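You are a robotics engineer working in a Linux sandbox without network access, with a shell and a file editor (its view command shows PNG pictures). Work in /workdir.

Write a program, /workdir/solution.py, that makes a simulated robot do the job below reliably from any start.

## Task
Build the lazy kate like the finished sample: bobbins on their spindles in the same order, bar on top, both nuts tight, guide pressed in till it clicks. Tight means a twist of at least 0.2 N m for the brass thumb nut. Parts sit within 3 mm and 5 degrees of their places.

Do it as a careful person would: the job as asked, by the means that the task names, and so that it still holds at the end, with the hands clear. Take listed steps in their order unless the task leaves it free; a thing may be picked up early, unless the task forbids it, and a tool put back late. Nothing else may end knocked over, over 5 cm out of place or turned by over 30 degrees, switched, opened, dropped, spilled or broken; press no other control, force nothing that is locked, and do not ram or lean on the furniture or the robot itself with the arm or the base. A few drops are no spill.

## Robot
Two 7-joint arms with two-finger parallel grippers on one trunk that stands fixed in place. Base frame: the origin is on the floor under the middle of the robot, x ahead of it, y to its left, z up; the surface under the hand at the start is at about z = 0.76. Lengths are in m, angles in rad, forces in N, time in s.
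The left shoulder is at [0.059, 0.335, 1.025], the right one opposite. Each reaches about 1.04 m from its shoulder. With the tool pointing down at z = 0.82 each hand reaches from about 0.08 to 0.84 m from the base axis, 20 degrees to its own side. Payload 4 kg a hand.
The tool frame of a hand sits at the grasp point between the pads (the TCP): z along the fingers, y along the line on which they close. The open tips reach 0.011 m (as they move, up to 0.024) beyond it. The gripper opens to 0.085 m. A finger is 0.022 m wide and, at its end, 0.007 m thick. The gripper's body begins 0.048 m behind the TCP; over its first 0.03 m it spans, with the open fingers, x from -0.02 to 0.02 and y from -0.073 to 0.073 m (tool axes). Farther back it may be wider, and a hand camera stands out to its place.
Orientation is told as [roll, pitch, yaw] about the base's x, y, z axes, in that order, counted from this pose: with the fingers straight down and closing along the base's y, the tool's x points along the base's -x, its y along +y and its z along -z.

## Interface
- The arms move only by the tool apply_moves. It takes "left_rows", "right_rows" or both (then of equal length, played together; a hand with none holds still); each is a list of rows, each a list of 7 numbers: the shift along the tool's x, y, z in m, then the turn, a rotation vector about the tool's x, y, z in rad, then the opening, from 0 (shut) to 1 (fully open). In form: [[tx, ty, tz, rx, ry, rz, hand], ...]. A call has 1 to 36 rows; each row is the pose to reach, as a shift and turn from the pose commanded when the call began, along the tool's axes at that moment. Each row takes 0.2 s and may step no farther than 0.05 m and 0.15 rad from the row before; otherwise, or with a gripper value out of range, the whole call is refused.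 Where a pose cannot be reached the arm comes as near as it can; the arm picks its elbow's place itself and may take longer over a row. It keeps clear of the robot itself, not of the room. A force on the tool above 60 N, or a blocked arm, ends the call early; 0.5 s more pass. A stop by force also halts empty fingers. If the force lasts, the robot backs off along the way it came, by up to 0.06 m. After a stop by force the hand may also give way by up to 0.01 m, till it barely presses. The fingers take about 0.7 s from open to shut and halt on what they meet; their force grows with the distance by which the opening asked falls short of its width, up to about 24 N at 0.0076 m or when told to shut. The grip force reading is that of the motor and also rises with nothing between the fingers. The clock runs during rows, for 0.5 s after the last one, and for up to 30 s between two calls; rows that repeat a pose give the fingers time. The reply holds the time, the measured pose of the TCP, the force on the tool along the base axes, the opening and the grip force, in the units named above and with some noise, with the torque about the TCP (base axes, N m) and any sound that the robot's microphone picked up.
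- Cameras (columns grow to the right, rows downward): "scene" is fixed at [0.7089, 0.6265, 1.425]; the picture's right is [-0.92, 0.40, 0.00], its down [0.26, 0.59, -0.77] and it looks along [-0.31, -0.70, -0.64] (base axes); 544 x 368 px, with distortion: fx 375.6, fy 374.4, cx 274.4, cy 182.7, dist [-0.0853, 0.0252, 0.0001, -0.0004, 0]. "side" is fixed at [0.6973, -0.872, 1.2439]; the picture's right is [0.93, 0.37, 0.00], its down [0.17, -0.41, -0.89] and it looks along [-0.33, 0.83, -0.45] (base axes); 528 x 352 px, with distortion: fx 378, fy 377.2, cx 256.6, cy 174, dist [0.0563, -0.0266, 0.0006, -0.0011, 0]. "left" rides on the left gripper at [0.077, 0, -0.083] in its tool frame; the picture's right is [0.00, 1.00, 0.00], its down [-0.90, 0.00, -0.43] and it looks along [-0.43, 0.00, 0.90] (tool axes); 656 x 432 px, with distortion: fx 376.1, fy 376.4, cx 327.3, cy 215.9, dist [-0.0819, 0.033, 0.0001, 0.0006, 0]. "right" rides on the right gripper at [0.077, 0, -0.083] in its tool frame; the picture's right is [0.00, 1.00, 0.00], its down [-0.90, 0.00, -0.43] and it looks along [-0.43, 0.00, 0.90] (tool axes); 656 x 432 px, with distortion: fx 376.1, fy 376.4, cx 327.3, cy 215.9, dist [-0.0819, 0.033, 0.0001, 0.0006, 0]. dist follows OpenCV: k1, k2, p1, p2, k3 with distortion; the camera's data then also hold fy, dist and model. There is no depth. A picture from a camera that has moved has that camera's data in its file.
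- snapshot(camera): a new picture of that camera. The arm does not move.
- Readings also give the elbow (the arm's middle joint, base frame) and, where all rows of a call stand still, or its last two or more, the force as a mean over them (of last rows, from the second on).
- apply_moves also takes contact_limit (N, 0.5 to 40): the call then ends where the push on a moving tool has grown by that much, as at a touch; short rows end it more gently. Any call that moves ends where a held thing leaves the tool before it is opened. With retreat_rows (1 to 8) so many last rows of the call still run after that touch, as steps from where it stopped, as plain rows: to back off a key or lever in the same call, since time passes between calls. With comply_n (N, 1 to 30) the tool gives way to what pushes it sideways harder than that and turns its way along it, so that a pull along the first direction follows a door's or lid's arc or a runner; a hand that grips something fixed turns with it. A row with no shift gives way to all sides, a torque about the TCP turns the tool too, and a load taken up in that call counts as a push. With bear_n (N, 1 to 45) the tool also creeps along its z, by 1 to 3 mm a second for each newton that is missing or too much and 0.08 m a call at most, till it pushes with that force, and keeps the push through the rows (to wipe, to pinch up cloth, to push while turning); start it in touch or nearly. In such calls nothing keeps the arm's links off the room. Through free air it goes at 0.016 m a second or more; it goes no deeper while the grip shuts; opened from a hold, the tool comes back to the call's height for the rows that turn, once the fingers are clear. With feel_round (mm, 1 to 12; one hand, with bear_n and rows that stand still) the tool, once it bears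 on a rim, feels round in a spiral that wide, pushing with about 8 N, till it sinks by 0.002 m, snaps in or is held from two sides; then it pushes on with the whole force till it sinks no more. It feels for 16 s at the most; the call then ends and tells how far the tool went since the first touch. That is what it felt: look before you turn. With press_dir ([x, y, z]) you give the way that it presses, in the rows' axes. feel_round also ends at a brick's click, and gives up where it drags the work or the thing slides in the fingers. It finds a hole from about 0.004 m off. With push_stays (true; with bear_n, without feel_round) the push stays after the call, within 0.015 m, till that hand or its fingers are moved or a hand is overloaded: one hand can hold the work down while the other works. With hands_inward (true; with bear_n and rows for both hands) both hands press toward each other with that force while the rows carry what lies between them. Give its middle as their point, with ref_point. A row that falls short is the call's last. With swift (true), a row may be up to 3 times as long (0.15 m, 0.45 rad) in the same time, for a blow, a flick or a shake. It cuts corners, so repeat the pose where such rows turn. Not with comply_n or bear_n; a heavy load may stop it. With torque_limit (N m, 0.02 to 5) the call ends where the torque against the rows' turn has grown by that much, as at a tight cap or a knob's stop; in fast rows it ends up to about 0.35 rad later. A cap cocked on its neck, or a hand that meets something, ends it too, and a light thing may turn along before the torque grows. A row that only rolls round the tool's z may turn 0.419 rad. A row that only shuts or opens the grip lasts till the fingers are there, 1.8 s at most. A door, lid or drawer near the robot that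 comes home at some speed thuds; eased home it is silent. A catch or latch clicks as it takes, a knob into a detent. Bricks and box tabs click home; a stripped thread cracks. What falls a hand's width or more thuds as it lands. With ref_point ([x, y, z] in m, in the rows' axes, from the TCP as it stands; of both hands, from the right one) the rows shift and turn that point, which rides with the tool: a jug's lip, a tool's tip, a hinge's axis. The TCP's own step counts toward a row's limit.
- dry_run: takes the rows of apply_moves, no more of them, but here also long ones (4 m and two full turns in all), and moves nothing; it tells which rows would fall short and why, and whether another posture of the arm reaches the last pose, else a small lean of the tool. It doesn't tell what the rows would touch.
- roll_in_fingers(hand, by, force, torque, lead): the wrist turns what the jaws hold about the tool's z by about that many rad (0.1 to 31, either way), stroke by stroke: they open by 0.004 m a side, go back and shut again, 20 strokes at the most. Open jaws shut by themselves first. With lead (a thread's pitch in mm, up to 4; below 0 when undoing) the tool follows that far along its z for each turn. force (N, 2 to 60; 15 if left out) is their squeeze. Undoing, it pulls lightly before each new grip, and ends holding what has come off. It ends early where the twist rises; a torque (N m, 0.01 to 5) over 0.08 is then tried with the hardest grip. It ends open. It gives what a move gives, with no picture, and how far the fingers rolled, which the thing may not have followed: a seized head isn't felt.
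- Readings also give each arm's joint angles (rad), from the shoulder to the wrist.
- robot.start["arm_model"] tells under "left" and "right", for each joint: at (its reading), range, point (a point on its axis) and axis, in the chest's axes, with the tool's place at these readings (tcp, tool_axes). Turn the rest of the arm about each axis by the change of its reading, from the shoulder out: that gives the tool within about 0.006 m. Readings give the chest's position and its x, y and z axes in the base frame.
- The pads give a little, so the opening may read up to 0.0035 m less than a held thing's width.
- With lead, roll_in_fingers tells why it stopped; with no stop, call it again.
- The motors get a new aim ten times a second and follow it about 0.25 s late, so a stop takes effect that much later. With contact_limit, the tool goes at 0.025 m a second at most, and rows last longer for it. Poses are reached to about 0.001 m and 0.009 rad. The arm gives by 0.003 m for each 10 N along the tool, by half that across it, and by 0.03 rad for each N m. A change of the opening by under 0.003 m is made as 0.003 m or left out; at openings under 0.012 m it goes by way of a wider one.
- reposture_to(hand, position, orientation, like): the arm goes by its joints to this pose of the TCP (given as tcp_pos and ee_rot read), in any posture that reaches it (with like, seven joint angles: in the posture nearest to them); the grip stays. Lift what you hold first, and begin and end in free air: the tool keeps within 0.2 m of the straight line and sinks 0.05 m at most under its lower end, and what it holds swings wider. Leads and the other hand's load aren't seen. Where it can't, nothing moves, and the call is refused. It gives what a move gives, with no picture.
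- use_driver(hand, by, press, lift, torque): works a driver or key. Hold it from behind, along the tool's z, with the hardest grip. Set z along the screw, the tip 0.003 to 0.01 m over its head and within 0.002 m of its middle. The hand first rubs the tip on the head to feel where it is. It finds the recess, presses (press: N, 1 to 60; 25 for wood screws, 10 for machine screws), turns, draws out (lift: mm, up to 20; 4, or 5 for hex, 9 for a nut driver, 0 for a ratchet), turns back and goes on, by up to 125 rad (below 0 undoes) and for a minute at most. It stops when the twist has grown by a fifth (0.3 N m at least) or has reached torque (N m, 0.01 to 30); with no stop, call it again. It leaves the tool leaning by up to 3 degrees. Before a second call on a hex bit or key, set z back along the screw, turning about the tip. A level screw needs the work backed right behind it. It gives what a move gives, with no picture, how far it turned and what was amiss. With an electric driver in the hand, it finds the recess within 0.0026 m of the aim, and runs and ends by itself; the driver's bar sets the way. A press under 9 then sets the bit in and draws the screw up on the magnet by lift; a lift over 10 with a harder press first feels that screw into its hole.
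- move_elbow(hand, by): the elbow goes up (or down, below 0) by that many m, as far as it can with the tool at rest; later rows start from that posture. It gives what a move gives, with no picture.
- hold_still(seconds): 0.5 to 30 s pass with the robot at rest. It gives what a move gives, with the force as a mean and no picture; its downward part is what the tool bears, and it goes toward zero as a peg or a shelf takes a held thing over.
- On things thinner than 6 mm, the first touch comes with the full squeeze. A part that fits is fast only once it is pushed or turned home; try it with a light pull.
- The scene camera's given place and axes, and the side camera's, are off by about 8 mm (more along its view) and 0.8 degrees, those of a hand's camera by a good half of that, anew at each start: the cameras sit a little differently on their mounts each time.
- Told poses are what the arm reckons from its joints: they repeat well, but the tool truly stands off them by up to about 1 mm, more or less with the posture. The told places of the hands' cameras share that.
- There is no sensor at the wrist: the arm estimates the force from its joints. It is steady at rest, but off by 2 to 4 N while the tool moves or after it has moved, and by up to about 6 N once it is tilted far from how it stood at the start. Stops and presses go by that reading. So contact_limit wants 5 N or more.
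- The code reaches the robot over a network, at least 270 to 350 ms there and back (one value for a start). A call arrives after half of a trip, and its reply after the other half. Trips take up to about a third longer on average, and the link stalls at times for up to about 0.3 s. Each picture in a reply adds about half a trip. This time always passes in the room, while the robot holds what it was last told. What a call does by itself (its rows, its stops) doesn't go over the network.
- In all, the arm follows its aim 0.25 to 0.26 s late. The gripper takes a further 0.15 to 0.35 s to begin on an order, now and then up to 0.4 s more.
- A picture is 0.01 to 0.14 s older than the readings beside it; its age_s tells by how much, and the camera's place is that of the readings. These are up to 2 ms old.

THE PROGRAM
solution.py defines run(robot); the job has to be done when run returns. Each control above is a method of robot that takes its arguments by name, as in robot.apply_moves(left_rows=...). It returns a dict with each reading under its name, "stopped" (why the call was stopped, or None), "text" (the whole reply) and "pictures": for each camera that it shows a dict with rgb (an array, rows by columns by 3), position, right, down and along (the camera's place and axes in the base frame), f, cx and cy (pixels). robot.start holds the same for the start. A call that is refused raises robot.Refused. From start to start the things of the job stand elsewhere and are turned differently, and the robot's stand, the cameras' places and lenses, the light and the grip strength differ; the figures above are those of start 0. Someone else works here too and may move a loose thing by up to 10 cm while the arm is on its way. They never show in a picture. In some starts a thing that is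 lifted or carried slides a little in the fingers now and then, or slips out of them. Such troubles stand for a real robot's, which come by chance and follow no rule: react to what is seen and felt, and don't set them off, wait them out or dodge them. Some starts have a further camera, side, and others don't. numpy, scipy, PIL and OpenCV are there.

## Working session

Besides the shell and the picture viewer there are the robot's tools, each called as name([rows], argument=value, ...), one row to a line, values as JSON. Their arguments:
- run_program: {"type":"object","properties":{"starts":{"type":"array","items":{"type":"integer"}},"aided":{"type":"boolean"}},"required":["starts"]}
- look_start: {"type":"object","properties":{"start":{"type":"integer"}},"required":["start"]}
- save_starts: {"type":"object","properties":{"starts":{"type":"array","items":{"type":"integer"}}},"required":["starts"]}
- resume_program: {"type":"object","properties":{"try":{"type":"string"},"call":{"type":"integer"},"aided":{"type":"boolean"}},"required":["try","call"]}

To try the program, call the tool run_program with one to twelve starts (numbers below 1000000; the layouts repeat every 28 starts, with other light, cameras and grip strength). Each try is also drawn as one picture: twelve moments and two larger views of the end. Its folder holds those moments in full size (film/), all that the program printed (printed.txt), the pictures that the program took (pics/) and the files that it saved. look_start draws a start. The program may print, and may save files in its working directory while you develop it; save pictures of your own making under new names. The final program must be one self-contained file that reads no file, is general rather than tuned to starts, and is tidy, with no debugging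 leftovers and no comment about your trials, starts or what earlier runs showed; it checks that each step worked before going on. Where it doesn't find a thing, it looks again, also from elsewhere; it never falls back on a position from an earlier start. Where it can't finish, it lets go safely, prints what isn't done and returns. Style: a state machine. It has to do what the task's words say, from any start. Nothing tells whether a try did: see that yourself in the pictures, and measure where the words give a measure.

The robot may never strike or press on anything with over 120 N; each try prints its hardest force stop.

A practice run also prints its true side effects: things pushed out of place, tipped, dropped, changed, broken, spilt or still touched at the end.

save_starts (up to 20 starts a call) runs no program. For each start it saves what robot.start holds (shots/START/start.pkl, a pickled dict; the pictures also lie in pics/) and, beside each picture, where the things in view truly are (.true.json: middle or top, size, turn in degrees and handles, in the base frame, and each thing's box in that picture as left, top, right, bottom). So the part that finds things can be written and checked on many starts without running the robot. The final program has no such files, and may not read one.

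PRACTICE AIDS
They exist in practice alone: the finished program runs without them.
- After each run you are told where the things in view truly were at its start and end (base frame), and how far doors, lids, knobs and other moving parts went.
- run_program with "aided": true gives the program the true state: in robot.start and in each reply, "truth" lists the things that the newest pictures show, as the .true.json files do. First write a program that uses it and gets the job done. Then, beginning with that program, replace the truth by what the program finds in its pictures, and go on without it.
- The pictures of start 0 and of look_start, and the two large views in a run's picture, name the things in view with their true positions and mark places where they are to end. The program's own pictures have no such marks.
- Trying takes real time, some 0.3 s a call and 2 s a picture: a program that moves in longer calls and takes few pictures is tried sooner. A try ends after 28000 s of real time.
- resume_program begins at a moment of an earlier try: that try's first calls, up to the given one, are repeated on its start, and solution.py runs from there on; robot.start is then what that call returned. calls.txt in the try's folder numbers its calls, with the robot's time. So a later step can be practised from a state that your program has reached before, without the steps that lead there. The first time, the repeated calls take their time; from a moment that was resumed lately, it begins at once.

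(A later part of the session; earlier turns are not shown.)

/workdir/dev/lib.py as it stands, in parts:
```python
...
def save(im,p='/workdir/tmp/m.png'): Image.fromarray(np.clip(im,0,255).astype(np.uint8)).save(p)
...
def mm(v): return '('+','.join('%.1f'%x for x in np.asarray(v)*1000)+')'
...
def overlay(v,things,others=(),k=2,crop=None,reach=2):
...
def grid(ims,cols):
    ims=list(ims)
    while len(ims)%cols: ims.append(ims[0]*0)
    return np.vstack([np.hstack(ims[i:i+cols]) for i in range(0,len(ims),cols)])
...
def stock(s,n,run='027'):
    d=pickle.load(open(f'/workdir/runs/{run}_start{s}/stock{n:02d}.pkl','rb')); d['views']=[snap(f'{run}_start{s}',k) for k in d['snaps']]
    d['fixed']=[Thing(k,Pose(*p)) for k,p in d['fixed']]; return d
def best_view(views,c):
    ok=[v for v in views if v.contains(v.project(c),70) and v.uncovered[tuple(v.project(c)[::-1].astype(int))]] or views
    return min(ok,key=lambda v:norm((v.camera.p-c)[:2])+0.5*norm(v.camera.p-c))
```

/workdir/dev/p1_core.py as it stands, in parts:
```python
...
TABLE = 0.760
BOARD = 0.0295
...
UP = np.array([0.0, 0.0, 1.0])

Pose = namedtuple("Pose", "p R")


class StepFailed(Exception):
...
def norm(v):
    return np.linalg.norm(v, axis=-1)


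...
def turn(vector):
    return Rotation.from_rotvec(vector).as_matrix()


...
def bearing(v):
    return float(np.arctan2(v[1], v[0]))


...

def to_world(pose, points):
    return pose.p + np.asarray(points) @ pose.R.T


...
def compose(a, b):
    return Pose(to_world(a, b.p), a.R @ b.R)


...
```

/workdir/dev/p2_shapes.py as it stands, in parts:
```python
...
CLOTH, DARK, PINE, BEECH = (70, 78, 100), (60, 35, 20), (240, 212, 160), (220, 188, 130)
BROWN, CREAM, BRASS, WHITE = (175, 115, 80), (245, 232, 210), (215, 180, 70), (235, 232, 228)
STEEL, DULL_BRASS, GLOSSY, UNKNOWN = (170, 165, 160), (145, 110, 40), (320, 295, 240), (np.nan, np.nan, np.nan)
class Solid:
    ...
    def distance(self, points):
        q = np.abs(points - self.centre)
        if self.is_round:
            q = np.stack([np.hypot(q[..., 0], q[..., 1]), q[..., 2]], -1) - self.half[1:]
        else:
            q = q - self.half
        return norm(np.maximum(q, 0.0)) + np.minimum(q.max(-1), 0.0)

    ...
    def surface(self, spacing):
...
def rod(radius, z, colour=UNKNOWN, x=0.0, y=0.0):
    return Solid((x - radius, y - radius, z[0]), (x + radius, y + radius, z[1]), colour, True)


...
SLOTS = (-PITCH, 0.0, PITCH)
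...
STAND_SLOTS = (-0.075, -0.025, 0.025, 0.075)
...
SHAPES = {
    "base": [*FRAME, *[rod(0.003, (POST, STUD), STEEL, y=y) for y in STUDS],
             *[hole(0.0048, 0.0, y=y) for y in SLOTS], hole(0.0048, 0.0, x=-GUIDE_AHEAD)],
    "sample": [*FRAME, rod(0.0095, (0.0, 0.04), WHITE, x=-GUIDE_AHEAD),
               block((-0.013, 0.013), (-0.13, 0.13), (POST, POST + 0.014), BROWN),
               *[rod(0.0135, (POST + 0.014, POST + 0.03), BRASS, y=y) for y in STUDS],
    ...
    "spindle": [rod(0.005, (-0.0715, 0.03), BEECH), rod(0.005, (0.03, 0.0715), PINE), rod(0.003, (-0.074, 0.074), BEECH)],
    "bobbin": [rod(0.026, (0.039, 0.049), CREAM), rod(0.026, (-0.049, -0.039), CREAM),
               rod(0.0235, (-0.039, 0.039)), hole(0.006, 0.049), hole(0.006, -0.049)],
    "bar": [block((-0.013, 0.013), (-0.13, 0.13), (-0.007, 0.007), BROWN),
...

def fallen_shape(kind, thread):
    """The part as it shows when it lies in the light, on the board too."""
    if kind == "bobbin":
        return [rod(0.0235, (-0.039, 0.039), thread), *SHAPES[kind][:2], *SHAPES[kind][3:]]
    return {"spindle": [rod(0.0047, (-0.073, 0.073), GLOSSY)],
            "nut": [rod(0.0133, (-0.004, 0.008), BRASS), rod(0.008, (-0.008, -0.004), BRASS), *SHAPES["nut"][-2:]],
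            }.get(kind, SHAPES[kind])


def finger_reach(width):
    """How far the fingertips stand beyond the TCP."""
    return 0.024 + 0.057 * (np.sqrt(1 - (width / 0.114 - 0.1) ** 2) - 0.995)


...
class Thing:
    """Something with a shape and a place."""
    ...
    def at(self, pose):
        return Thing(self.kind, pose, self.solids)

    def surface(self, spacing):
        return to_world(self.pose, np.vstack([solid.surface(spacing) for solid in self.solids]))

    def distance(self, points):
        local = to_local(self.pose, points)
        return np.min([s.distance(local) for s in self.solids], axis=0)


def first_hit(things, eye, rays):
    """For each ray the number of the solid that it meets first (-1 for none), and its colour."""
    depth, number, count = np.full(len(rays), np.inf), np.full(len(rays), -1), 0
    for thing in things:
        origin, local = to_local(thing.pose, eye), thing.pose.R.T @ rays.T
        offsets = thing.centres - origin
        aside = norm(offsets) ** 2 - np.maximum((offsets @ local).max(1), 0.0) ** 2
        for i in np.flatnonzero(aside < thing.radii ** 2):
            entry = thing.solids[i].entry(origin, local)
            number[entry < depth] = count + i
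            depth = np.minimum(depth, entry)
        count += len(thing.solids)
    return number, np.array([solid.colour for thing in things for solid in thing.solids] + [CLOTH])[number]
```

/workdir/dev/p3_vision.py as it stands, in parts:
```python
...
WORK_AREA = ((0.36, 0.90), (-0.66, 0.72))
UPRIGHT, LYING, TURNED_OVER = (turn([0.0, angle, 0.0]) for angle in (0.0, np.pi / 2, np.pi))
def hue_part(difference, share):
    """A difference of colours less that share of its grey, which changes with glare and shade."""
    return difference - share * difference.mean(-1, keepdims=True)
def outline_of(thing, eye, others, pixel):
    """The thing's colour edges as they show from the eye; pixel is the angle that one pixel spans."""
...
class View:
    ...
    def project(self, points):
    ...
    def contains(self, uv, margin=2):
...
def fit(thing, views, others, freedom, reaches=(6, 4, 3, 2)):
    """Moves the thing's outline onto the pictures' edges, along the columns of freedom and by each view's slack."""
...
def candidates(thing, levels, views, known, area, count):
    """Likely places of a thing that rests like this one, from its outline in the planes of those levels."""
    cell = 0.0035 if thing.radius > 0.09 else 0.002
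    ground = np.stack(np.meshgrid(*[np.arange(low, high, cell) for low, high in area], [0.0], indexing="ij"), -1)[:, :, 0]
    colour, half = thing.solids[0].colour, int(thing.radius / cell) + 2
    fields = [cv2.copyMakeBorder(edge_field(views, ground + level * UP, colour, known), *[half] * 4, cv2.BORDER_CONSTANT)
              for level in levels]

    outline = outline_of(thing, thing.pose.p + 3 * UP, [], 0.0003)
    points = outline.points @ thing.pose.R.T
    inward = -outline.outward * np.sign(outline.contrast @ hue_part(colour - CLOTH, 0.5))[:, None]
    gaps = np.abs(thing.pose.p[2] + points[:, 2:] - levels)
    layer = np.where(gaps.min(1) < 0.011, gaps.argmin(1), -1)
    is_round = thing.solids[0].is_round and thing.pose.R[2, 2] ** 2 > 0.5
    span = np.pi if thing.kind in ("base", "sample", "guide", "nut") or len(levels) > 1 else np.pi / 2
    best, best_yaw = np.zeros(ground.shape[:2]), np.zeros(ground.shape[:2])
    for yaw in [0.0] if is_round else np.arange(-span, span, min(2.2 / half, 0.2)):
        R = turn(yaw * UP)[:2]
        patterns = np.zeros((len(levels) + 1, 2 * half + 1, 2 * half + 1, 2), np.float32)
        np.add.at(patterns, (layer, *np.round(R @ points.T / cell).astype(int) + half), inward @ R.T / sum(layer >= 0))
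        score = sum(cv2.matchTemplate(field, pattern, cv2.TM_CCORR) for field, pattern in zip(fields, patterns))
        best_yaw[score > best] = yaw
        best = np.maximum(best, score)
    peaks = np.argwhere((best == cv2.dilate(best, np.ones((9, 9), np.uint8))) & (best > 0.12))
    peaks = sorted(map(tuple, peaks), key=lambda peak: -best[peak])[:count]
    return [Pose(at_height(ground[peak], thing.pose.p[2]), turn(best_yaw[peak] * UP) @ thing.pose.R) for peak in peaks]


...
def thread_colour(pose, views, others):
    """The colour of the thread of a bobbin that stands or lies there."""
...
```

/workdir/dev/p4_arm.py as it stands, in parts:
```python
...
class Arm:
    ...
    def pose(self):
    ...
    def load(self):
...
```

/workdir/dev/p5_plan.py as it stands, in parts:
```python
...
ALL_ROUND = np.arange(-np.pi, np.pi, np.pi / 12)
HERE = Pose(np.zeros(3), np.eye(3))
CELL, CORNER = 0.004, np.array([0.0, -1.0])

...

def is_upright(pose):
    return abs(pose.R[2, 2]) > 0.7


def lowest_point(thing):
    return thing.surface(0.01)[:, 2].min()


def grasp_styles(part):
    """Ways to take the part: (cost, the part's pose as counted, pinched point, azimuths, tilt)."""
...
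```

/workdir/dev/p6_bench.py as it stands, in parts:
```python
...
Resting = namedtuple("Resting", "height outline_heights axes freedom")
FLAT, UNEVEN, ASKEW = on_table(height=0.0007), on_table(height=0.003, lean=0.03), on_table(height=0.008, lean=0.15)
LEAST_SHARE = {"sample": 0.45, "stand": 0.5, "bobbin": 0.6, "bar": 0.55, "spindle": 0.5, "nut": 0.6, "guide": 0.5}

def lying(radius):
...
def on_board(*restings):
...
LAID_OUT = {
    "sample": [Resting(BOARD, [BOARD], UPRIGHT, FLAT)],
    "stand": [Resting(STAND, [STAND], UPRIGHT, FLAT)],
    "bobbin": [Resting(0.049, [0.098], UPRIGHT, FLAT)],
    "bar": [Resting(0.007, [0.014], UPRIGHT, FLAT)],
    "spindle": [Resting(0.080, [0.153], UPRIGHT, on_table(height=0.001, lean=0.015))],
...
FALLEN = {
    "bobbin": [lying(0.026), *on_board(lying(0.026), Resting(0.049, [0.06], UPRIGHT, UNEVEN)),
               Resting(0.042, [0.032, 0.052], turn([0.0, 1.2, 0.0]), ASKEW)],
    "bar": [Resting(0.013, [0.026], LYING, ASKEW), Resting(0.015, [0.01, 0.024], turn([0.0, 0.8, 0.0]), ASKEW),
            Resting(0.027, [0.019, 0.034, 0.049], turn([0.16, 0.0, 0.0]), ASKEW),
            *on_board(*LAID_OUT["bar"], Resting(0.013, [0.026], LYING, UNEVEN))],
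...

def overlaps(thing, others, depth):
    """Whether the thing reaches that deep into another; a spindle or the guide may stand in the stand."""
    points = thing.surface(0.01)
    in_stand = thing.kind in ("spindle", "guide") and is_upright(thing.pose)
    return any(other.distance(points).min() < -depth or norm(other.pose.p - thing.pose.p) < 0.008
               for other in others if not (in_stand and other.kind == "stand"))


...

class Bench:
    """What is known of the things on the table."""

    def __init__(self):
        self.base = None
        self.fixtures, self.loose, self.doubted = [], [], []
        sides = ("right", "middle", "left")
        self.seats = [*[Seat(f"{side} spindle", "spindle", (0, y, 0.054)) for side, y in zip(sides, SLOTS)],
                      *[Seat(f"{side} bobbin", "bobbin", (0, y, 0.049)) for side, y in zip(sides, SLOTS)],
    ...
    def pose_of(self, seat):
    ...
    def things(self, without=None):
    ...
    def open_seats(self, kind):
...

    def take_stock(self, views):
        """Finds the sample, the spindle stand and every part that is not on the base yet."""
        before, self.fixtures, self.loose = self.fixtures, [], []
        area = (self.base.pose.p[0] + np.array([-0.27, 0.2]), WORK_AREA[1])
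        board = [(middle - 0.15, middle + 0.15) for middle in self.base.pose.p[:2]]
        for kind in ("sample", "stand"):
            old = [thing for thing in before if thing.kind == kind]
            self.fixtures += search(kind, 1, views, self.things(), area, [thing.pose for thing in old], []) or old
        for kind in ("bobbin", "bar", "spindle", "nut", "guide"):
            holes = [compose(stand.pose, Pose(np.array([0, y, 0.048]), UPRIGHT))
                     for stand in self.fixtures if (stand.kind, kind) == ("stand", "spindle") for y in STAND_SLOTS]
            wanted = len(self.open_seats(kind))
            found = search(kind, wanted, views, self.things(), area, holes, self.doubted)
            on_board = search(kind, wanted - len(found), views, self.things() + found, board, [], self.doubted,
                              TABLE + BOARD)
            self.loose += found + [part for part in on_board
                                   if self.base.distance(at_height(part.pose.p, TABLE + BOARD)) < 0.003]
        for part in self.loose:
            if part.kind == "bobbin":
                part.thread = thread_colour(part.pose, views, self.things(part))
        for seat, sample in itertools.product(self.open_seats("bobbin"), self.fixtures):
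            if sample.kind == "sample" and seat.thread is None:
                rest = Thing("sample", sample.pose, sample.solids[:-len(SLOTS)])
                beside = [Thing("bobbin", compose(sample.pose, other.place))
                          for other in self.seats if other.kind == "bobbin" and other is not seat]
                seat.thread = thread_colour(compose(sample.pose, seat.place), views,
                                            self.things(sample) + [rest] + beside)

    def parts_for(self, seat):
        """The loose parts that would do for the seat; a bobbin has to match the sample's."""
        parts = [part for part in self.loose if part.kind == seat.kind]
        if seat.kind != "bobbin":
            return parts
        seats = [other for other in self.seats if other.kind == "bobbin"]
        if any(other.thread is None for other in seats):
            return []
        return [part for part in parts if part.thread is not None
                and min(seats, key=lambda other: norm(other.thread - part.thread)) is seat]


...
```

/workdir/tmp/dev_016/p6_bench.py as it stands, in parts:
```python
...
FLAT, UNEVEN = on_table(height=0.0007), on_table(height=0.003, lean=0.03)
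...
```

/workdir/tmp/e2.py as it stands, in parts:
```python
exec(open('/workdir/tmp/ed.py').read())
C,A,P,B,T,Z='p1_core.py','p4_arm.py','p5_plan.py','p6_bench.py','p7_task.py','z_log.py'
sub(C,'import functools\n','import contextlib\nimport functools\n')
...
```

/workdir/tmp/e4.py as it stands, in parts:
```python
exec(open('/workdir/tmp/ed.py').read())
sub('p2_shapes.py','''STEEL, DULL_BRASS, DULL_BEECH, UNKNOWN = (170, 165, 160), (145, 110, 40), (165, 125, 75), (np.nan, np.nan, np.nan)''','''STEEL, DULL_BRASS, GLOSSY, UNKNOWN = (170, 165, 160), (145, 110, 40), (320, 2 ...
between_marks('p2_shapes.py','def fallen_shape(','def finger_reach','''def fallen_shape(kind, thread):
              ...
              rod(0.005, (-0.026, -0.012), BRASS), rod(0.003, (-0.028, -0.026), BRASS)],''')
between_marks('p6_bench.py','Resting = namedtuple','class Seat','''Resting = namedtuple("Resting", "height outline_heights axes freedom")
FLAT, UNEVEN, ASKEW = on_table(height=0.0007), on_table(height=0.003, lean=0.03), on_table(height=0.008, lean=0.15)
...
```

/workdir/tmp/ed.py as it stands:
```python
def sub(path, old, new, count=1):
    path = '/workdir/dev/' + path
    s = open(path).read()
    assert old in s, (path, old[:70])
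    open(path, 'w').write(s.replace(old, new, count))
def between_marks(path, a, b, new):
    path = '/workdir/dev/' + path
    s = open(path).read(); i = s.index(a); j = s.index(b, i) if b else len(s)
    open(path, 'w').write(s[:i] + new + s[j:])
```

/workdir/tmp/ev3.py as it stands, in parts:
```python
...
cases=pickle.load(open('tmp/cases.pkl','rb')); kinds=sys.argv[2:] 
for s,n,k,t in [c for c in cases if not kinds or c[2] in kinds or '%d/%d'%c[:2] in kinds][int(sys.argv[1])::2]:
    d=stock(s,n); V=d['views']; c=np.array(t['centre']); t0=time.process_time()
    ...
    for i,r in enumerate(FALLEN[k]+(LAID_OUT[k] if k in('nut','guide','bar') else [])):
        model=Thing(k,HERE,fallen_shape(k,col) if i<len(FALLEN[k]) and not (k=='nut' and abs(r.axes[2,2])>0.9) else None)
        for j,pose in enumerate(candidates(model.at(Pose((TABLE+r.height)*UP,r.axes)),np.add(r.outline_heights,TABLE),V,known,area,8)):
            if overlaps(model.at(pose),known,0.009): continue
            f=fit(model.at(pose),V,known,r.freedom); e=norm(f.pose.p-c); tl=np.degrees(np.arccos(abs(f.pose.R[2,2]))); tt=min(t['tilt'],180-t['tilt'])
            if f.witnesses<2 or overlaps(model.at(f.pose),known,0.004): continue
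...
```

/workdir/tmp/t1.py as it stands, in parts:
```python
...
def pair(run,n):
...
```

```bash
cd /workdir; (python tmp/ev3.py 0 bobbin bar nut guide > tmp/o0 & python tmp/ev3.py 1 bobbin bar nut guide > tmp/o1; wait); sort -k2,2 -k1,1 tmp/o0 tmp/o1
```

```text
198/13 bar z13 t90: 0.70 w8 r0#0 e1 | bad 0.59 w7 r0#1 e31 17s
200/17 bar z158 t9: -- | bad -- 14s
201/9 bar z36 t0: -- | bad -- 13s
203/11 bar z36 t180: -- | bad 0.34 w2 r0#4 e418 14s
208/13 bar z36 t0: 0.89 w10 r3#0 e1 | bad 0.55 w7 r3#6 e68 12s
208/14 bar z156 t6: -- | bad -- 11s
211/8 bar z36 t0: -- | bad -- 12s
221/14 bar z15 t128: 0.87 w11 r1#0 e3 | bad 0.48 w6 r1#6 e68 18s
223/12 bar z13 t90: 0.72 w8 r0#0 e1 | bad 0.56 w6 r4#1 e30 16s
196/15 bobbin z40 t109: 0.84 w10 r3#0 e3 | bad 0.45 w3 r1#0 e10 9s
196/9 bobbin z30 t96: 0.68 w8 r3#0 e3 | bad 0.31 w2 r3#1 e12 11s
200/10 bobbin z82 t13: -- | bad -- 10s
200/11 bobbin z87 t3: -- | bad -- 10s
200/9 bobbin z78 t0: -- | bad 0.34 w2 r1#4 e118 11s
201/6 bobbin z78 t0: -- | bad 0.36 w2 r0#7 e322 10s
203/10 bobbin z55 t90: 0.72 w9 r1#1 e1 | bad 0.53 w10 r1#0 e7 10s
203/9 bobbin z26 t90: -- | bad 0.49 w3 r3#1 e12 11s
204/13 bobbin z26 t90: 0.79 w8 r0#0 e3 | bad 0.40 w2 r1#2 e21 9s
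204/13 bobbin z40 t109: 0.93 w10 r3#1 e2 | bad -- 9s
204/6 bobbin z78 t0: -- | bad 0.35 w3 r1#7 e136 9s
204/7 bobbin z26 t90: 0.80 w8 r0#0 e3 | bad -- 10s
205/6 bobbin z78 t0: -- | bad 0.32 w3 r1#2 e130 11s
205/7 bobbin z26 t90: 0.83 w10 r0#0 e2 | bad 0.39 w2 r3#0 e10 10s
208/5 bobbin z78 t0: -- | bad -- 9s
211/5 bobbin z55 t90: -- | bad 0.84 w10 r1#0 e6 9s
211/6 bobbin z25 t90: 0.86 w11 r0#0 e4 | bad 0.66 w7 r1#0 e9 9s
216/10 bobbin z26 t90: 0.84 w10 r0#0 e3 | bad 0.52 w5 r3#0 e9 10s
216/16 bobbin z31 t96: 0.78 w10 r0#0 e2 | bad 0.39 w3 r3#0 e14 10s
221/6 bobbin z26 t90: 0.75 w8 r0#0 e3 | bad 0.53 w7 r3#0 e6 12s
221/8 bobbin z42 t112: 0.92 w10 r3#1 e2 | bad 0.41 w2 r3#0 e11 10s
198/19 guide z10 t90: 0.60 w9 r4#0 e1 | bad 0.45 w5 r0#5 e73 7s
200/2 guide z10 t90: 0.57 w8 r4#0 e3 | bad 0.48 w4 r4#1 e17 8s
200/25 guide z9 t90: 0.68 w4 r4#0 e1 | bad -- 8s
204/3 guide z9 t90: -- | bad 0.50 w2 r3#2 e333 8s
208/17 guide z57 t0: 0.91 w10 r1#0 e1 | bad 0.42 w2 r4#0 e570 7s
216/23 guide z39 t90: 0.79 w10 r0#0 e1 | bad 0.53 w10 r0#1 e15 8s
221/20 guide z10 t90: 0.73 w7 r4#0 e1 | bad 0.51 w4 r4#1 e15 7s
223/1 guide z9 t90: 0.62 w12 r4#0 e2 | bad 0.42 w3 r4#1 e15 10s
223/18 guide z39 t90: -- | bad 0.21 w2 r1#7 e145 8s
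196/18 nut z11 t39: -- | bad 0.65 w8 r4#0 e5 9s
216/18 nut z14 t90: 0.49 w7 r0#4 e2 | bad 0.37 w2 r5#0 e7 8s
216/19 nut z37 t0: 0.62 w4 r1#2 e4 | bad 0.42 w3 r4#0 e304 8s/workdir/dev/p3_vision.py:210: RuntimeWarning: divide by zero encountered in divide
  np.add.at(patterns, (layer, *np.round(R @ points.T / cell).astype(int) + half), inward @ R.T / sum(layer >= 0))
/workdir/dev/p3_vision.py:210: RuntimeWarning: invalid value encountered in divide
  np.add.at(patterns, (layer, *np.round(R @ points.T / cell).astype(int) + half), inward @ R.T / sum(layer >= 0))
/workdir/dev/p3_vision.py:210: RuntimeWarning: divide by zero encountered in divide
  np.add.at(patterns, (layer, *np.round(R @ points.T / cell).astype(int) + half), inward @ R.T / sum(layer >= 0))
/workdir/dev/p3_vision.py:210: RuntimeWarning: invalid value encountered in divide
  np.add.at(patterns, (layer, *np.round(R @ points.T / cell).astype(int) + half), inward @ R.T / sum(layer >= 0))
```

```bash
cd /workdir; cat > tmp/a1.py <<'E'
exec(open('/workdir/dev/lib.py').read())
cases=pickle.load(open('tmp/cases.pkl','rb')); ims=[]
def axis_pose(t,sign=1):
    return Pose(np.array(t['centre']),turn((np.radians(t['yaw'])+np.pi/2*sign)*UP)@turn([0,np.radians(t['tilt']),0]))
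for s,n,k,t in cases:
    if '%d/%d'%(s,n) not in '201/9 203/11 203/9 211/5 223/18 216/18 216/19 216/2'.split(): continue
    d=stock(s,n); V=d['views']; c=np.array(t['centre']); known=[x for x in d['fixed'] if x.pose.p[1]<2]
    col={'red':(181,57,62),'blue':(55,95,167),'yellow':(152,124,38)}.get(t['name'].split()[0]); sh=fallen_shape(k,col) if t['tilt']%180>30 else None
    r=max([fit(Thing(k,axis_pose(t,sg),sh),V,known,UNEVEN) for sg in (1,-1)],key=lambda r:r.share); th=Thing(k,r.pose,sh)
    print(s,n,k,c-known[0].pose.p,'%.2f w%d'%(r.share,r.witnesses),mm(r.pose.p-c),[(o.kind,round(o.distance(th.surface(0.01)).min(),4)) for o in known if overlaps(th,[o],0.004)])
    ims.append(overlay(best_view(V,c),[th],known,k=4 if k in('nut','guide') else 1.5,crop=(c,(360,300))))
save(grid(ims,4))
E
python tmp/a1.py
```

```text
201 9 bar [-0.0549 -0.0061  0.0057] 0.94 w11 (0.3,-0.2,1.0) []
203 9 bobbin [-0.1733  0.2127 -0.0044] 0.80 w8 (1.1,1.6,3.0) []
203 11 bar [-0.0477 -0.0065  0.0051] 0.92 w11 (0.9,1.2,1.2) []
211 5 bobbin [-0.0348 -0.0246  0.0262] 0.85 w10 (-1.3,0.1,6.1) []
216 2 spindle [ 0.0034 -0.0048  0.0045] 0.81 w10 (0.1,-0.1,0.5) [('base', np.float64(0.001))]
216 18 nut [-0.1639 -0.0303 -0.0156] 0.62 w9 (0.0,0.5,0.3) []
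216 19 nut [-0.023   0.0955  0.0077] 0.90 w9 (-0.0,-0.0,1.6) []
223 18 guide [-0.0625  0.0754  0.0093] 0.73 w10 (-0.7,-0.2,-1.3) []
```

View /workdir/tmp/m.png

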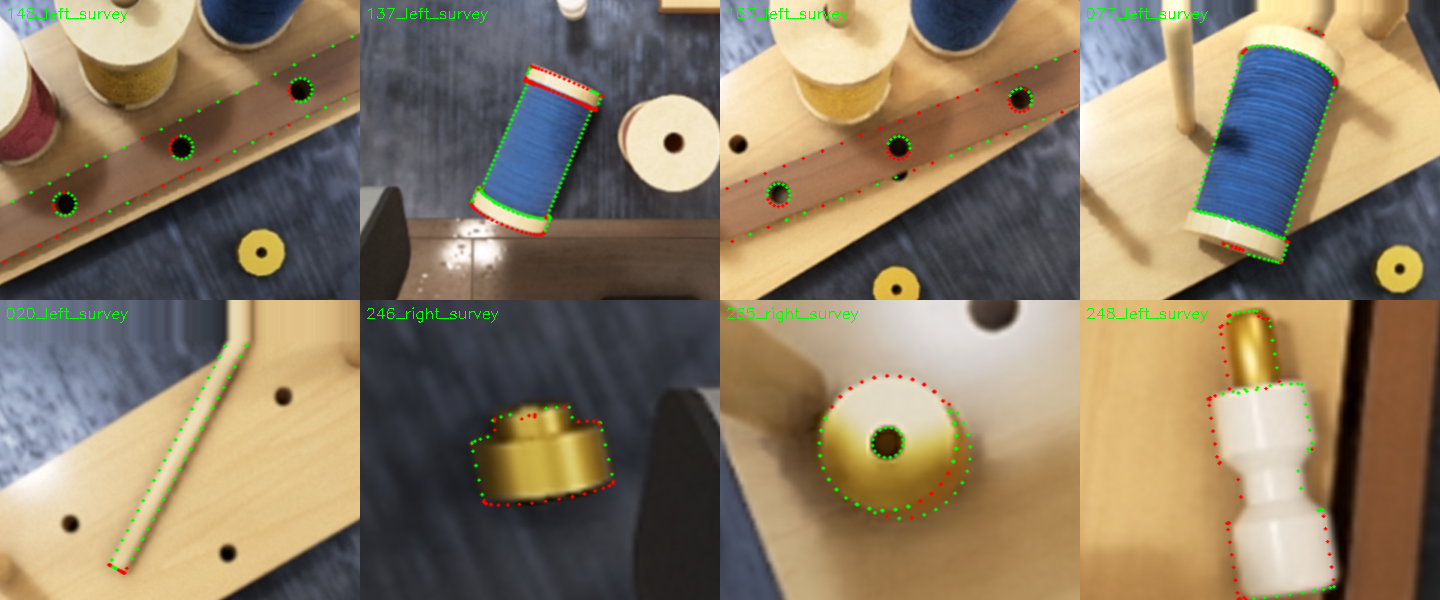

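```bash
cd /workdir; cat > tmp/e5.py <<'E'
exec(open('/workdir/tmp/ed.py').read())
sub('p3_vision.py','''    outline = outline_of(thing, thing.pose.p + 3 * UP, [], 0.0003)
    points = outline.points @ thing.pose.R.T
    inward = -outline.outward * np.sign(outline.contrast @ hue_part(colour - CLOTH, 0.5))[:, None]
''','''    floor = PINE if lowest_point(thing) > TABLE + 0.02 else CLOTH
    outline = outline_of(thing, thing.pose.p + 3 * UP, [Thing("floor", HERE, [rod(1.0, (0.0, 0.1), floor)])], 0.0003)
    points = outline.points @ thing.pose.R.T
    inward = -outline.outward * np.sign(outline.contrast @ hue_part(colour - floor, 0.5))[:, None]
''')
sub('p5_plan.py','''def lowest_point(thing):
    return thing.surface(0.01)[:, 2].min()


''','')
sub('p5_plan.py','''def is_upright(pose):
    return abs(pose.R[2, 2]) > 0.7


''','')
sub('p5_plan.py','''HERE = Pose(np.zeros(3), np.eye(3))
''','')
sub('p1_core.py','''Pose = namedtuple("Pose", "p R")
''','''Pose = namedtuple("Pose", "p R")
HERE = Pose(np.zeros(3), np.eye(3))
''')
sub('p1_core.py','''def to_world(pose''','''def is_upright(pose):
    return abs(pose.R[2, 2]) > 0.7


def to_world(pose''')
sub('p2_shapes.py','''def first_hit(''','''def lowest_point(thing):
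    return thing.surface(0.01)[:, 2].min()


def first_hit(''')
sub('p6_bench.py','''    return any(other.distance(points).min() < -depth or norm(other.pose.p - thing.pose.p) < 0.008
               for other in others if not (in_stand and other.kind == "stand"))''','''    return any(other.distance(np.vstack([points, thing.pose.p])).min() < -depth
               for other in others if not (in_stand and other.kind == "stand"))''')
E
python tmp/e5.py; cat > tmp/a1.py <<'E'
exec(open('/workdir/dev/lib.py').read())
cases=pickle.load(open('tmp/cases.pkl','rb'))
def axis_pose(t,sign=1):
    return Pose(np.array(t['centre']),turn((np.radians(t['yaw'])+np.pi/2*sign)*UP)@turn([0,np.radians(t['tilt']),0]))
for s,n,k,t in cases:
    if '%d/%d'%(s,n) not in '203/9 211/5 205/7 216/10 221/6'.split(): continue
    d=stock(s,n); V=d['views']; c=np.array(t['centre']); known=[x for x in d['fixed'] if x.pose.p[1]<2]
    col={'red':(181,57,62),'blue':(55,95,167),'yellow':(152,124,38)}.get(t['name'].split()[0]); line='%d/%d'%(s,n)
    for R,a in ((0.0235,0.039),(0.0245,0.039),(0.0245,0.040),(0.025,0.040)):
        sh=[rod(R,(-a,a),col),rod(0.026,(a,0.049),CREAM),rod(0.026,(-0.049,-a),CREAM),*SHAPES[k][3:]]
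        r=fit(Thing(k,axis_pose(t),sh),V,known,UNEVEN); line+=' | %.2f z%.1f'%(r.share,1000*(r.pose.p-c)[2])
    print(line)
    if s==203:
        area=(known[0].pose.p[0]+np.array([-0.27,0.2]),WORK_AREA[1]); model=Thing(k,Pose((TABLE+0.026)*UP,LYING),fallen_shape(k,col))
        for p in candidates(model,[TABLE+0.026],V,known,area,8): print(mm(p.p-c),round(np.degrees(bearing(p.R[:,2]))),t['yaw'])
E
python tmp/a1.py
```

```text
203/9 | 0.80 z3.0 | 0.80 z2.2 | 0.85 z0.5 | 0.82 z0.5
(-6.7,6.0,0.0) -23 -113.0
(-20.7,10.0,0.0) -23 -113.0
(11.3,-2.0,0.0) -23 -113.0
(-42.7,22.0,0.0) -27 -113.0
(323.3,342.0,0.0) 8 -113.0
(117.3,22.0,0.0) 87 -113.0
(115.3,10.0,0.0) -90 -113.0
(117.3,-10.0,0.0) -86 -113.0
205/7 | 0.82 z2.1 | 0.83 z2.6 | 0.90 z0.7 | 0.88 z0.6
211/5 | 0.85 z6.1 | 0.82 z6.2 | 0.87 z2.3 | 0.80 z1.6
216/10 | 0.80 z3.6 | 0.80 z3.4 | 0.78 z1.3 | 0.74 z1.5
221/6 | 0.88 z2.5 | 0.87 z2.2 | 0.90 z-0.1 | 0.81 z0.2
```

```bash
cd /workdir; cat > tmp/e6.py <<'E'
exec(open('/workdir/tmp/ed.py').read())
sub('p2_shapes.py','''    "bobbin": [rod(0.026, (0.039, 0.049), CREAM), rod(0.026, (-0.049, -0.039), CREAM),
               rod(0.0235, (-0.039, 0.039)),''','''    "bobbin": [rod(0.026, (0.04, 0.049), CREAM), rod(0.026, (-0.049, -0.04), CREAM),
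               rod(0.024, (-0.04, 0.04)),''')
sub('p2_shapes.py','rod(0.0235, (-0.039, 0.039), thread)','rod(0.024, (-0.04, 0.04), thread)')
sub('p6_bench.py','''[lying(0.026), *on_board(lying(0.026), Resting(0.049, [0.06], UPRIGHT, UNEVEN)),''','''[lying(0.026), *on_board(lying(0.026), *LAID_OUT["bobbin"]),''')
E
python tmp/e6.py; python - <<'E'
s=open('/workdir/tmp/ev3.py').read()
s=s.replace("if i<len(FALLEN[k]) and not (k=='nut' and abs(r.axes[2,2])>0.9) else None","if abs(r.axes[2,2])<0.7 else None")
s=s.replace("f=fit(model.at(pose),V,known,r.freedom);","f=fit(model.at(pose),V,known,r.freedom,*([(10,6,4,3,2)] if abs(r.axes[2,2])<0.7 else []));")
s=s.replace("if not kinds or","if c[3]['centre'][2]<0.9 and '%d/%d'%c[:2] not in ('200/10','200/11') and (not kinds or").replace("c[:2] in kinds]","c[:2] in kinds)]")
open('/workdir/tmp/ev3.py','w').write(s)
E
(python tmp/ev3.py 0 > tmp/o0 & python tmp/ev3.py 1 > tmp/o1; wait); sort -k2,2 -k1,1 tmp/o0 tmp/o1 | sed 's/ [0-9]*s$//; s/spindle/sp/; s/bobbin/bob/' | paste - - | column -t -s$'\t'
```

```text
bash: column: command not found
```

```bash
cd /workdir; cat > tmp/show3.sh <<'E'
sort -k2,2 -k1,1 tmp/o0 tmp/o1 | sed 's/ [0-9]*s$//; s/spindle/sp/; s/bobbin/bob/; s/| bad/|/'
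E
sh tmp/show3.sh
```

```text
198/13 bar z13 t90: 0.72 w8 r0#0 e1 | 0.59 w6 r0#1 e28
201/9 bar z36 t0: 0.92 w11 r3#0 e1 | 0.38 w2 r3#5 e136
203/11 bar z36 t180: 0.92 w11 r3#0 e2 | 0.52 w10 r3#4 e69
208/13 bar z36 t0: 0.91 w10 r3#0 e1 | 0.50 w7 r3#1 e67
211/8 bar z36 t0: 0.84 w11 r3#0 e1 | 0.43 w2 r3#4 e68
221/14 bar z15 t128: 0.87 w11 r1#0 e2 | 0.48 w7 r1#6 e68
223/12 bar z13 t90: 0.73 w8 r0#0 e1 | 0.62 w7 r4#0 e9
196/15 bob z40 t109: 0.91 w10 r3#0 e1 | 0.50 w4 r1#0 e6
196/9 bob z30 t96: 0.86 w8 r3#0 e1 | 0.36 w2 r1#6 e254
200/9 bob z78 t0: 0.98 w10 r2#0 e1 | --
201/6 bob z78 t0: 0.99 w9 r2#0 e1 | 0.45 w2 r1#0 e450
203/10 bob z55 t90: 0.89 w10 r1#0 e3 | --
203/9 bob z26 t90: 0.86 w6 r0#0 e2 | 0.40 w3 r0#1 e20
204/13 bob z26 t90: 0.87 w8 r0#0 e1 | 0.42 w2 r1#0 e17
204/13 bob z40 t109: 0.93 w10 r3#1 e1 | 0.46 w4 r1#0 e6
204/6 bob z78 t0: 0.98 w8 r2#0 e1 | 0.31 w2 r1#5 e144
204/7 bob z26 t90: 0.89 w8 r0#0 e1 | --
205/6 bob z78 t0: 0.99 w8 r2#0 e1 | 0.33 w3 r1#6 e110
205/7 bob z26 t90: 0.90 w11 r0#0 e1 | 0.50 w7 r1#1 e23
208/5 bob z78 t0: -- | --
211/5 bob z55 t90: 0.89 w10 r1#0 e2 | --
211/6 bob z25 t90: 0.91 w11 r0#0 e1 | 0.41 w3 r1#0 e23
216/10 bob z26 t90: 0.87 w10 r0#0 e1 | 0.63 w6 r1#1 e10
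216/16 bob z31 t96: 0.86 w10 r0#0 e2 | 0.47 w4 r1#0 e26
221/6 bob z26 t90: 0.91 w10 r3#1 e1 | 0.58 w8 r1#0 e12
221/8 bob z42 t112: 0.92 w10 r3#1 e1 | 0.55 w3 r3#0 e9
198/19 guide z10 t90: 0.61 w9 r4#0 e1 | 0.43 w4 r4#3 e73
200/2 guide z10 t90: 0.60 w8 r4#0 e3 | 0.47 w4 r4#1 e18
200/25 guide z9 t90: 0.68 w4 r4#0 e1 | 0.45 w3 r4#1 e17
204/3 guide z9 t90: -- | 0.50 w2 r3#2 e333
208/17 guide z57 t0: 0.91 w10 r1#0 e1 | --
216/23 guide z39 t90: 0.80 w10 r0#1 e1 | 0.54 w9 r0#0 e15
221/20 guide z10 t90: 0.72 w7 r4#0 e1 | 0.52 w4 r4#1 e15
223/1 guide z9 t90: 0.62 w12 r4#0 e2 | 0.42 w3 r4#1 e16
223/18 guide z39 t90: 0.73 w10 r0#1 e1 | 0.38 w3 r0#2 e35
196/18 nut z11 t39: -- | 0.65 w8 r4#0 e5
216/18 nut z14 t90: 0.49 w6 r0#4 e2 | 0.46 w7 r3#7 e16
216/19 nut z37 t0: -- | 0.42 w3 r4#0 e304
196/2 sp z5 t90: 0.89 w7 r0#0 e1 | 0.77 w6 r0#1 e15
196/3 sp z5 t90: 0.89 w9 r0#0 e1 | 0.73 w8 r2#2 e7
198/2 sp z34 t90: 0.82 w10 r1#0 e1 | 0.74 w4 r0#4 e96
198/3 sp z34 t90: 0.74 w11 r1#1 e2 | 0.74 w2 r2#6 e574
200/2 sp z34 t90: 0.75 w11 r1#0 e2 | 0.62 w9 r1#2 e31
200/3 sp z5 t90: 0.87 w9 r0#0 e2 | 0.69 w9 r0#2 e24
201/2 sp z5 t90: 0.80 w9 r0#0 e1 | 0.55 w5 r0#2 e45
201/4 sp z23 t75: 0.80 w9 r2#0 e3 | 0.75 w10 r1#2 e22
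201/5 sp z5 t90: 0.87 w11 r0#0 e2 | 0.73 w9 r1#0 e19
203/2 sp z34 t90: 0.83 w11 r1#0 e1 | 0.63 w10 r1#1 e17
203/3 sp z5 t90: 0.90 w9 r0#0 e3 | 0.67 w10 r1#2 e180
204/3 sp z19 t79: 0.90 w9 r2#0 e1 | 0.72 w9 r2#1 e20
204/4 sp z34 t90: 0.80 w9 r1#0 e2 | 0.67 w10 r1#1 e15
205/5 sp z34 t90: 0.86 w10 r1#0 e1 | 0.73 w10 r1#1 e16
208/2 sp z5 t90: 0.88 w10 r0#0 e1 | 0.72 w10 r1#1 e18
208/3 sp z36 t91: 0.82 w11 r1#0 e1 | 0.66 w11 r1#2 e10
208/4 sp z5 t90: 0.89 w11 r0#0 e1 | 0.70 w10 r1#6 e18
211/2 sp z34 t90: 0.79 w10 r1#0 e0 | 0.61 w9 r1#1 e26
211/3 sp z5 t90: 0.90 w11 r0#0 e1 | 0.77 w11 r0#1 e20
211/4 sp z34 t90: 0.81 w11 r1#0 e2 | 0.57 w3 r0#7 e181
216/2 sp z34 t90: 0.82 w10 r1#0 e1 | 0.71 w4 r0#3 e86
216/3 sp z34 t90: 0.83 w11 r1#0 e1 | 0.67 w10 r1#3 e12
216/4 sp z5 t90: 0.94 w10 r0#0 e1 | 0.75 w10 r0#1 e23
221/2 sp z34 t90: 0.73 w11 r1#0 e1 | 0.78 w4 r0#4 e142
221/3 sp z5 t90: 0.90 w6 r0#0 e2 | 0.75 w6 r0#1 e16
221/4 sp z27 t109: 0.84 w10 r2#0 e5 | 0.62 w8 r2#1 e36
221/4 sp z34 t90: 0.69 w10 r1#0 e1 | 0.62 w8 r2#1 e172
221/5 sp z5 t90: 0.87 w9 r2#0 e1 | 0.71 w10 r2#7 e255
223/2 sp z5 t90: 0.88 w9 r0#0 e1 | 0.81 w9 r1#4 e13
223/3 sp z5 t90: 0.83 w11 r0#0 e1 | 0.61 w11 r2#1 e29
```

```bash
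cd /workdir; cat > tmp/e7.py <<'E'
exec(open('/workdir/tmp/ed.py').read())
between_marks('p2_shapes.py','def fallen_shape(','def finger_reach','''def fallen_shape(kind, thread):
    """The part as it shows when it lies on its side, against the board too."""
    if kind == "bobbin":
        return [rod(0.024, (-0.04, 0.04), thread), *SHAPES[kind][:2], *SHAPES[kind][3:]]
    if kind == "nut":
        return [rod(0.0133, (-0.004, 0.0078), BRASS), rod(0.008, (-0.008, -0.004), BRASS),
                rod(0.0133, (0.0078, 0.008), CLOTH)]
    return [rod(0.0047, (-0.073, 0.073), GLOSSY)] if kind == "spindle" else SHAPES[kind]


''')
between_marks('p6_bench.py','def overlaps(','class Bench','''def is_possible(thing, others, depth):
    """Whether the thing rests on something and reaches no deeper into anything; the stand has holes for that."""
    points = np.vstack([thing.surface(0.01), thing.pose.p])
    gaps = [(other.kind, other.distance(points).min()) for other in others]
    holder = "stand" if thing.kind in ("spindle", "guide") and is_upright(thing.pose) else None
    return (min([points[:, 2].min() - TABLE, *[gap for _, gap in gaps]]) < depth + 0.005
            and all(gap > -depth for kind, gap in gaps if kind != holder))


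def search(kind, restings, wanted, views, known, area, hints=(), doubted=(), thread=None):
    """Up to the wanted number of things of this kind that the views bear out, the clearest first."""
    fits, found = [], []
    for resting in restings if wanted else ():
        pose = Pose((TABLE + resting.height) * UP, resting.axes)
        model = Thing(kind, pose, None if is_upright(pose) else fallen_shape(kind, thread))
        poses = candidates(model, np.add(resting.outline_heights, TABLE), views, known, area, 50)
        starts = (model.at(pose) for pose in [*hints, *poses] if is_possible(model.at(pose), known, 0.009))
        for start in itertools.islice(starts, len(hints) + wanted + 5):
            result = fit(start, views, known, resting.freedom, (6, 4, 3, 2) if is_upright(pose) else (10, 6, 4, 3, 2))
            doubts = sum(part.kind == kind and part.distance(result.pose.p) < 0.008 for part in doubted)
            margin = result.share - LEAST_SHARE[kind] - 0.15 * doubts
            if margin > 0 and result.witnesses >= 2:
                fits.append(((margin + 0.1) * min(result.witnesses, 6), model.at(result.pose)))
    for _, thing in sorted(fits, key=lambda pair: -pair[0]):
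        if len(found) < wanted and is_possible(thing, known + found, 0.004):
            found.append(thing)
    return found


''')
between_marks('p6_bench.py','    def take_stock(','    def parts_for','''    def take_stock(self, views):
        """Finds the sample, the spindle stand and every part that is not on the base yet, fallen ones last."""
        before, self.fixtures, self.loose = self.fixtures, [], []
        area = (self.base.pose.p[0] + np.array([-0.27, 0.2]), WORK_AREA[1])
        for kind in ("sample", "stand"):
            old = [thing for thing in before if thing.kind == kind]
            hints = [thing.pose for thing in old]
            self.fixtures += search(kind, LAID_OUT[kind], 1, views, self.things(), area, hints) or old
        for kind in FALLEN:
            holes = [compose(stand.pose, Pose(np.array([0, y, 0.048]), UPRIGHT))
                     for stand in self.fixtures if (stand.kind, kind) == ("stand", "spindle") for y in STAND_SLOTS]
            self.loose += search(kind, LAID_OUT[kind], len(self.open_seats(kind)), views, self.things(), area,
                                 holes, self.doubted)
        self.tell_threads(views)
        for seat in self.seats:
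            rivals = [seat] if seat.kind == "bobbin" else self.open_seats(seat.kind)
            if not seat.filled and len(self.parts_for(seat)) < len(rivals) and (
                    seat.kind != "bobbin" or seat.thread is not None):
                self.loose += search(seat.kind, FALLEN[seat.kind], 1, views, self.things(), area, (),
                                     self.doubted, seat.thread)
                self.tell_threads(views)

    def tell_threads(self, views):
        """Notes the colours of the loose bobbins and of those in the sample."""
        for part in self.loose:
            if part.kind == "bobbin":
                part.thread = thread_colour(part.pose, views, self.things(part))
        for seat, sample in itertools.product(self.open_seats("bobbin"), self.fixtures):
            if sample.kind == "sample" and seat.thread is None:
                rest = Thing("sample", sample.pose, sample.solids[:-len(SLOTS)])
                beside = [Thing("bobbin", compose(sample.pose, other.place))
                          for other in self.seats if other.kind == "bobbin" and other is not seat]
                seat.thread = thread_colour(compose(sample.pose, seat.place), views,
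                                            self.things(sample) + [rest] + beside)

''')
sub('p6_bench.py','"nut": 0.6, "guide": 0.5}','"nut": 0.55, "guide": 0.5}')
E
python tmp/e7.py; cat > tmp/ev4.py <<'E'
exec(open('/workdir/dev/lib.py').read())
# whole take_stock on recorded stocks
cases=pickle.load(open('tmp/cases.pkl','rb')); sel=sys.argv[2:]
keys=sorted({c[:2] for c in cases if c[3]['centre'][2]<0.9 and (not sel or '%d/%d'%c[:2] in sel)})
if sel==['first']: keys=[(int(d[-3:]),1) for d in sorted(glob.glob('runs/027_start*'))]
for s,n in keys[int(sys.argv[1])::2]:
    d=stock(s,n); V=d['views']; t0=time.process_time(); b=Bench(); b.base=d['fixed'][0]
    if n>1: b.fixtures=[x for x in d['fixed'] if x.kind in('sample','stand')]
    for seat in b.seats: seat.filled=any(x.kind==seat.kind and norm(x.pose.p-b.pose_of(seat).p)<0.01 for x in d['fixed'])
    V1=stock(s,1)['views']; b0=Bench(); b0.base=b.base; b0.fixtures=[x for x in d['fixed'] if x.kind=='sample']; b0.tell_threads(V1)
    for a,c in zip(b.seats,b0.seats): a.thread=c.thread if n>1 else None
    b.take_stock(V); T=[(k,t) for k,t in d['truth'] if t['centre'][2]>TABLE]
    same=lambda p,k,t: p.kind==k and norm(p.pose.p-t['centre'])<0.006 and (abs(np.degrees(np.arccos(np.clip(p.pose.R[2,2],-1,1)))-t['tilt'])<15 or k not in('nut','guide'))
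    bad=['FALSE %s %s'%(p.kind,mm(p.pose.p-b.base.pose.p)) for p in b.loose if not any(same(p,k,t) for k,t in T)]
    bad+=['MISS %s %s t%d'%(k,mm(t['centre']-b.base.pose.p),t['tilt']) for k,t in T if not any(same(p,k,t) for p in b.loose)]
    print('%d/%d %.0fs'%(s,n,time.process_time()-t0),len(b.fixtures),[len(b.parts_for(x)) for x in b.seats[3:6] if not x.filled],*bad,flush=True)
E
(python tmp/ev4.py 0 first > tmp/o0 & python tmp/ev4.py 1 first > tmp/o1; wait); cat tmp/o0 tmp/o1; (timeout 500 python tmp/ev4.py 0 208/5 216/19 216/18 221/2 198/3 221/4 196/18 204/3 223/12 198/19 201/9 203/9 > tmp/o0 & timeout 500 python tmp/ev4.py 1  208/5 216/19 216/18 221/2 198/3 221/4 196/18 204/3 223/12 198/19 201/9 203/9 > tmp/o1; wait); cat tmp/o0 tmp/o1
```

```text
196/1 14s 2 [1, 1, 1]
200/1 17s 2 [1, 1, 1]
203/1 15s 2 [1, 1, 1] MISS spindle (13.5,335.0,49.6) t0
205/1 12s 2 [1, 1, 1]
211/1 13s 2 [1, 1, 1] MISS spindle (6.8,290.0,50.8) t0
221/1 13s 2 [1, 1, 1]
198/1 15s 2 [1, 1, 1]
201/1 14s 2 [1, 1, 1]
204/1 15s 2 [1, 1, 1]
208/1 13s 2 [1, 1, 1] MISS spindle (-45.1,346.8,50.4) t0
216/1 15s 2 [1, 1, 1]
223/1 13s 2 [1, 1, 1]
196/18 40s 2 [1, 1] FALSE nut (-30.1,-157.8,-21.3) FALSE spindle (-87.4,216.9,-19.5) MISS nut (-29.5,-161.3,-18.1) t39 MISS spindle (-84.5,222.7,-24.1) t90
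198/19 49s 2 [0]
203/9 50s 2 [1, 1, 1]
208/5 30s 2 [1, 1, 1]
216/19 55s 2 [1, 1] MISS nut (-23.0,95.5,7.7) t0
221/4 33s 2 [1, 1, 1] MISS spindle (-53.0,69.4,6.0) t90
198/3 40s 2 [1, 1, 1]
201/9 29s 2 []
204/3 35s 2 [1, 1, 1]
216/18 56s 2 [1, 1]
221/2 18s 2 [1, 1, 1] FALSE spindle (-0.8,283.4,51.6) MISS spindle (2.4,-66.1,5.6) t90
223/12 53s 2 [1]
```

```bash
cd /workdir; python - <<'E'
exec(open('/workdir/tmp/ed.py').read())
sub('p6_bench.py','''    points = np.vstack([thing.surface(0.01), thing.pose.p])
    gaps = [(other.kind, other.distance(points).min()) for other in others]
''','''    points = thing.surface(0.01)
    if any(other.kind == thing.kind and other.distance(thing.pose.p) < 0.002 for other in others):
        return False
    gaps = [(other.kind, other.distance(points).min()) for other in others]
''')
E
(python tmp/ev4.py 0 203/1 211/1 221/4 221/2 216/19 196/9 > tmp/o0 & python tmp/ev4.py 1 203/1 211/1 221/4 221/2 216/19 196/9 > tmp/o1; wait); cat tmp/o0 tmp/o1;  (python tmp/ev4.py 0 first > tmp/o0 & python tmp/ev4.py 1 first > tmp/o1; wait); cat tmp/o0 tmp/o1
```

```text
196/9 48s 2 [1, 1, 1]
221/2 17s 2 [1, 1, 1] FALSE spindle (-0.8,283.4,51.6) MISS spindle (2.4,-66.1,5.6) t90
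216/19 53s 2 [1, 1] MISS nut (-23.0,95.5,7.7) t0
221/4 32s 2 [1, 1, 1] MISS spindle (-53.0,69.4,6.0) t90
196/1 18s 2 [1, 1, 1]
200/1 19s 2 [1, 1, 1]
203/1 19s 2 [1, 1, 1]
205/1 19s 2 [1, 1, 1]
211/1 19s 2 [1, 1, 1]
221/1 19s 2 [1, 1, 1]
198/1 19s 2 [1, 1, 1]
201/1 19s 2 [1, 1, 1]
204/1 19s 2 [1, 1, 1]
208/1 20s 2 [1, 1, 1]
216/1 19s 2 [1, 1, 1]
223/1 19s 2 [1, 1, 1]
```

```bash
cd /workdir; cat > tmp/a1.py <<'E'
exec(open('/workdir/dev/lib.py').read())
# shares of true and false upright spindles (hints in the stand's holes)
tr,fa=[],[]
for s in (196,198,200,201,203,204,205,208,211,216,221,223):
  for n in (1,2,3,4):
    d=stock(s,n); V=d['views']; st=[x for x in d['fixed'] if x.kind=='stand'][0]
    known=d['fixed']+[Thing(k,Pose(*p)) for k,p in d['loose'] if k=='bobbin']
    for y in STAND_SLOTS:
        P=compose(st.pose,Pose(np.array([0,y,0.048]),UPRIGHT)); r=fit(Thing('spindle',P),V,known,LAID_OUT['spindle'][0].freedom)
        true=any(k=='spindle' and norm(P.p-t['centre'])<0.01 for k,t in d['truth'])
        (tr if true else fa).append((round(r.share,2),r.witnesses,s,n))
print(sorted(tr)[:8]); print(sorted(fa)[::-1][:8])
d=stock(221,2); V=d['views']; base=d['fixed'][0]; c=base.pose.p+[-0.0008,0.2834,0.0516]; print([t['centre']-base.pose.p for k,t in d['truth'] if k=='spindle'])
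d=stock(216,19); V=d['views']; c=np.array([t['centre'] for k,t in d['truth'] if k=='nut' and t['centre'][2]>0.78][0]); known=[x for x in d['fixed'] if x.pose.p[1]<2]
area=(known[0].pose.p[0]+np.array([-0.27,0.2]),WORK_AREA[1]); m=Thing('nut',Pose((TABLE+BOARD+0.008)*UP,UPRIGHT))
print([mm(p.p-c) for p in candidates(m,[TABLE+BOARD+0.016],V,known,area,50) if is_possible(m.at(p),known,0.009)][:8])
save(grid([overlay(v,[],k=2,crop=(c,(200,200))) for v in V if v.contains(v.project(c))],6))
E
python tmp/a1.py
```

```text
[(np.float64(0.48), 2, 205, 4), (np.float64(0.71), 3, 205, 3), (np.float64(0.76), 3, 205, 2), (np.float64(0.82), 5, 211, 1), (np.float64(0.83), 4, 204, 2), (np.float64(0.83), 6, 201, 3), (np.float64(0.85), 6, 211, 1), (np.float64(0.86), 4, 200, 2)]
[(np.float64(0.47), 4, 198, 1), (np.float64(0.43), 1, 200, 4), (np.float64(0.39), 2, 205, 4), (np.float64(0.39), 1, 216, 4), (np.float64(0.36), 1, 221, 4), (np.float64(0.33), 1, 204, 4), (np.float64(0.31), 1, 211, 4), (np.float64(0.29), 1, 203, 2)]
[array([ 0.0024, -0.0661,  0.0056]), array([0.0184, 0.2959, 0.0516]), array([0.0294, 0.3439, 0.0516])]
['(-13.0,-2.0,0.5)', '(-11.0,-370.0,0.5)', '(65.0,-552.0,0.5)', '(-27.0,-168.0,0.5)', '(-25.0,-266.0,0.5)', '(-31.0,-64.0,0.5)', '(-13.0,-320.0,0.5)', '(-27.0,-30.0,0.5)']
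```

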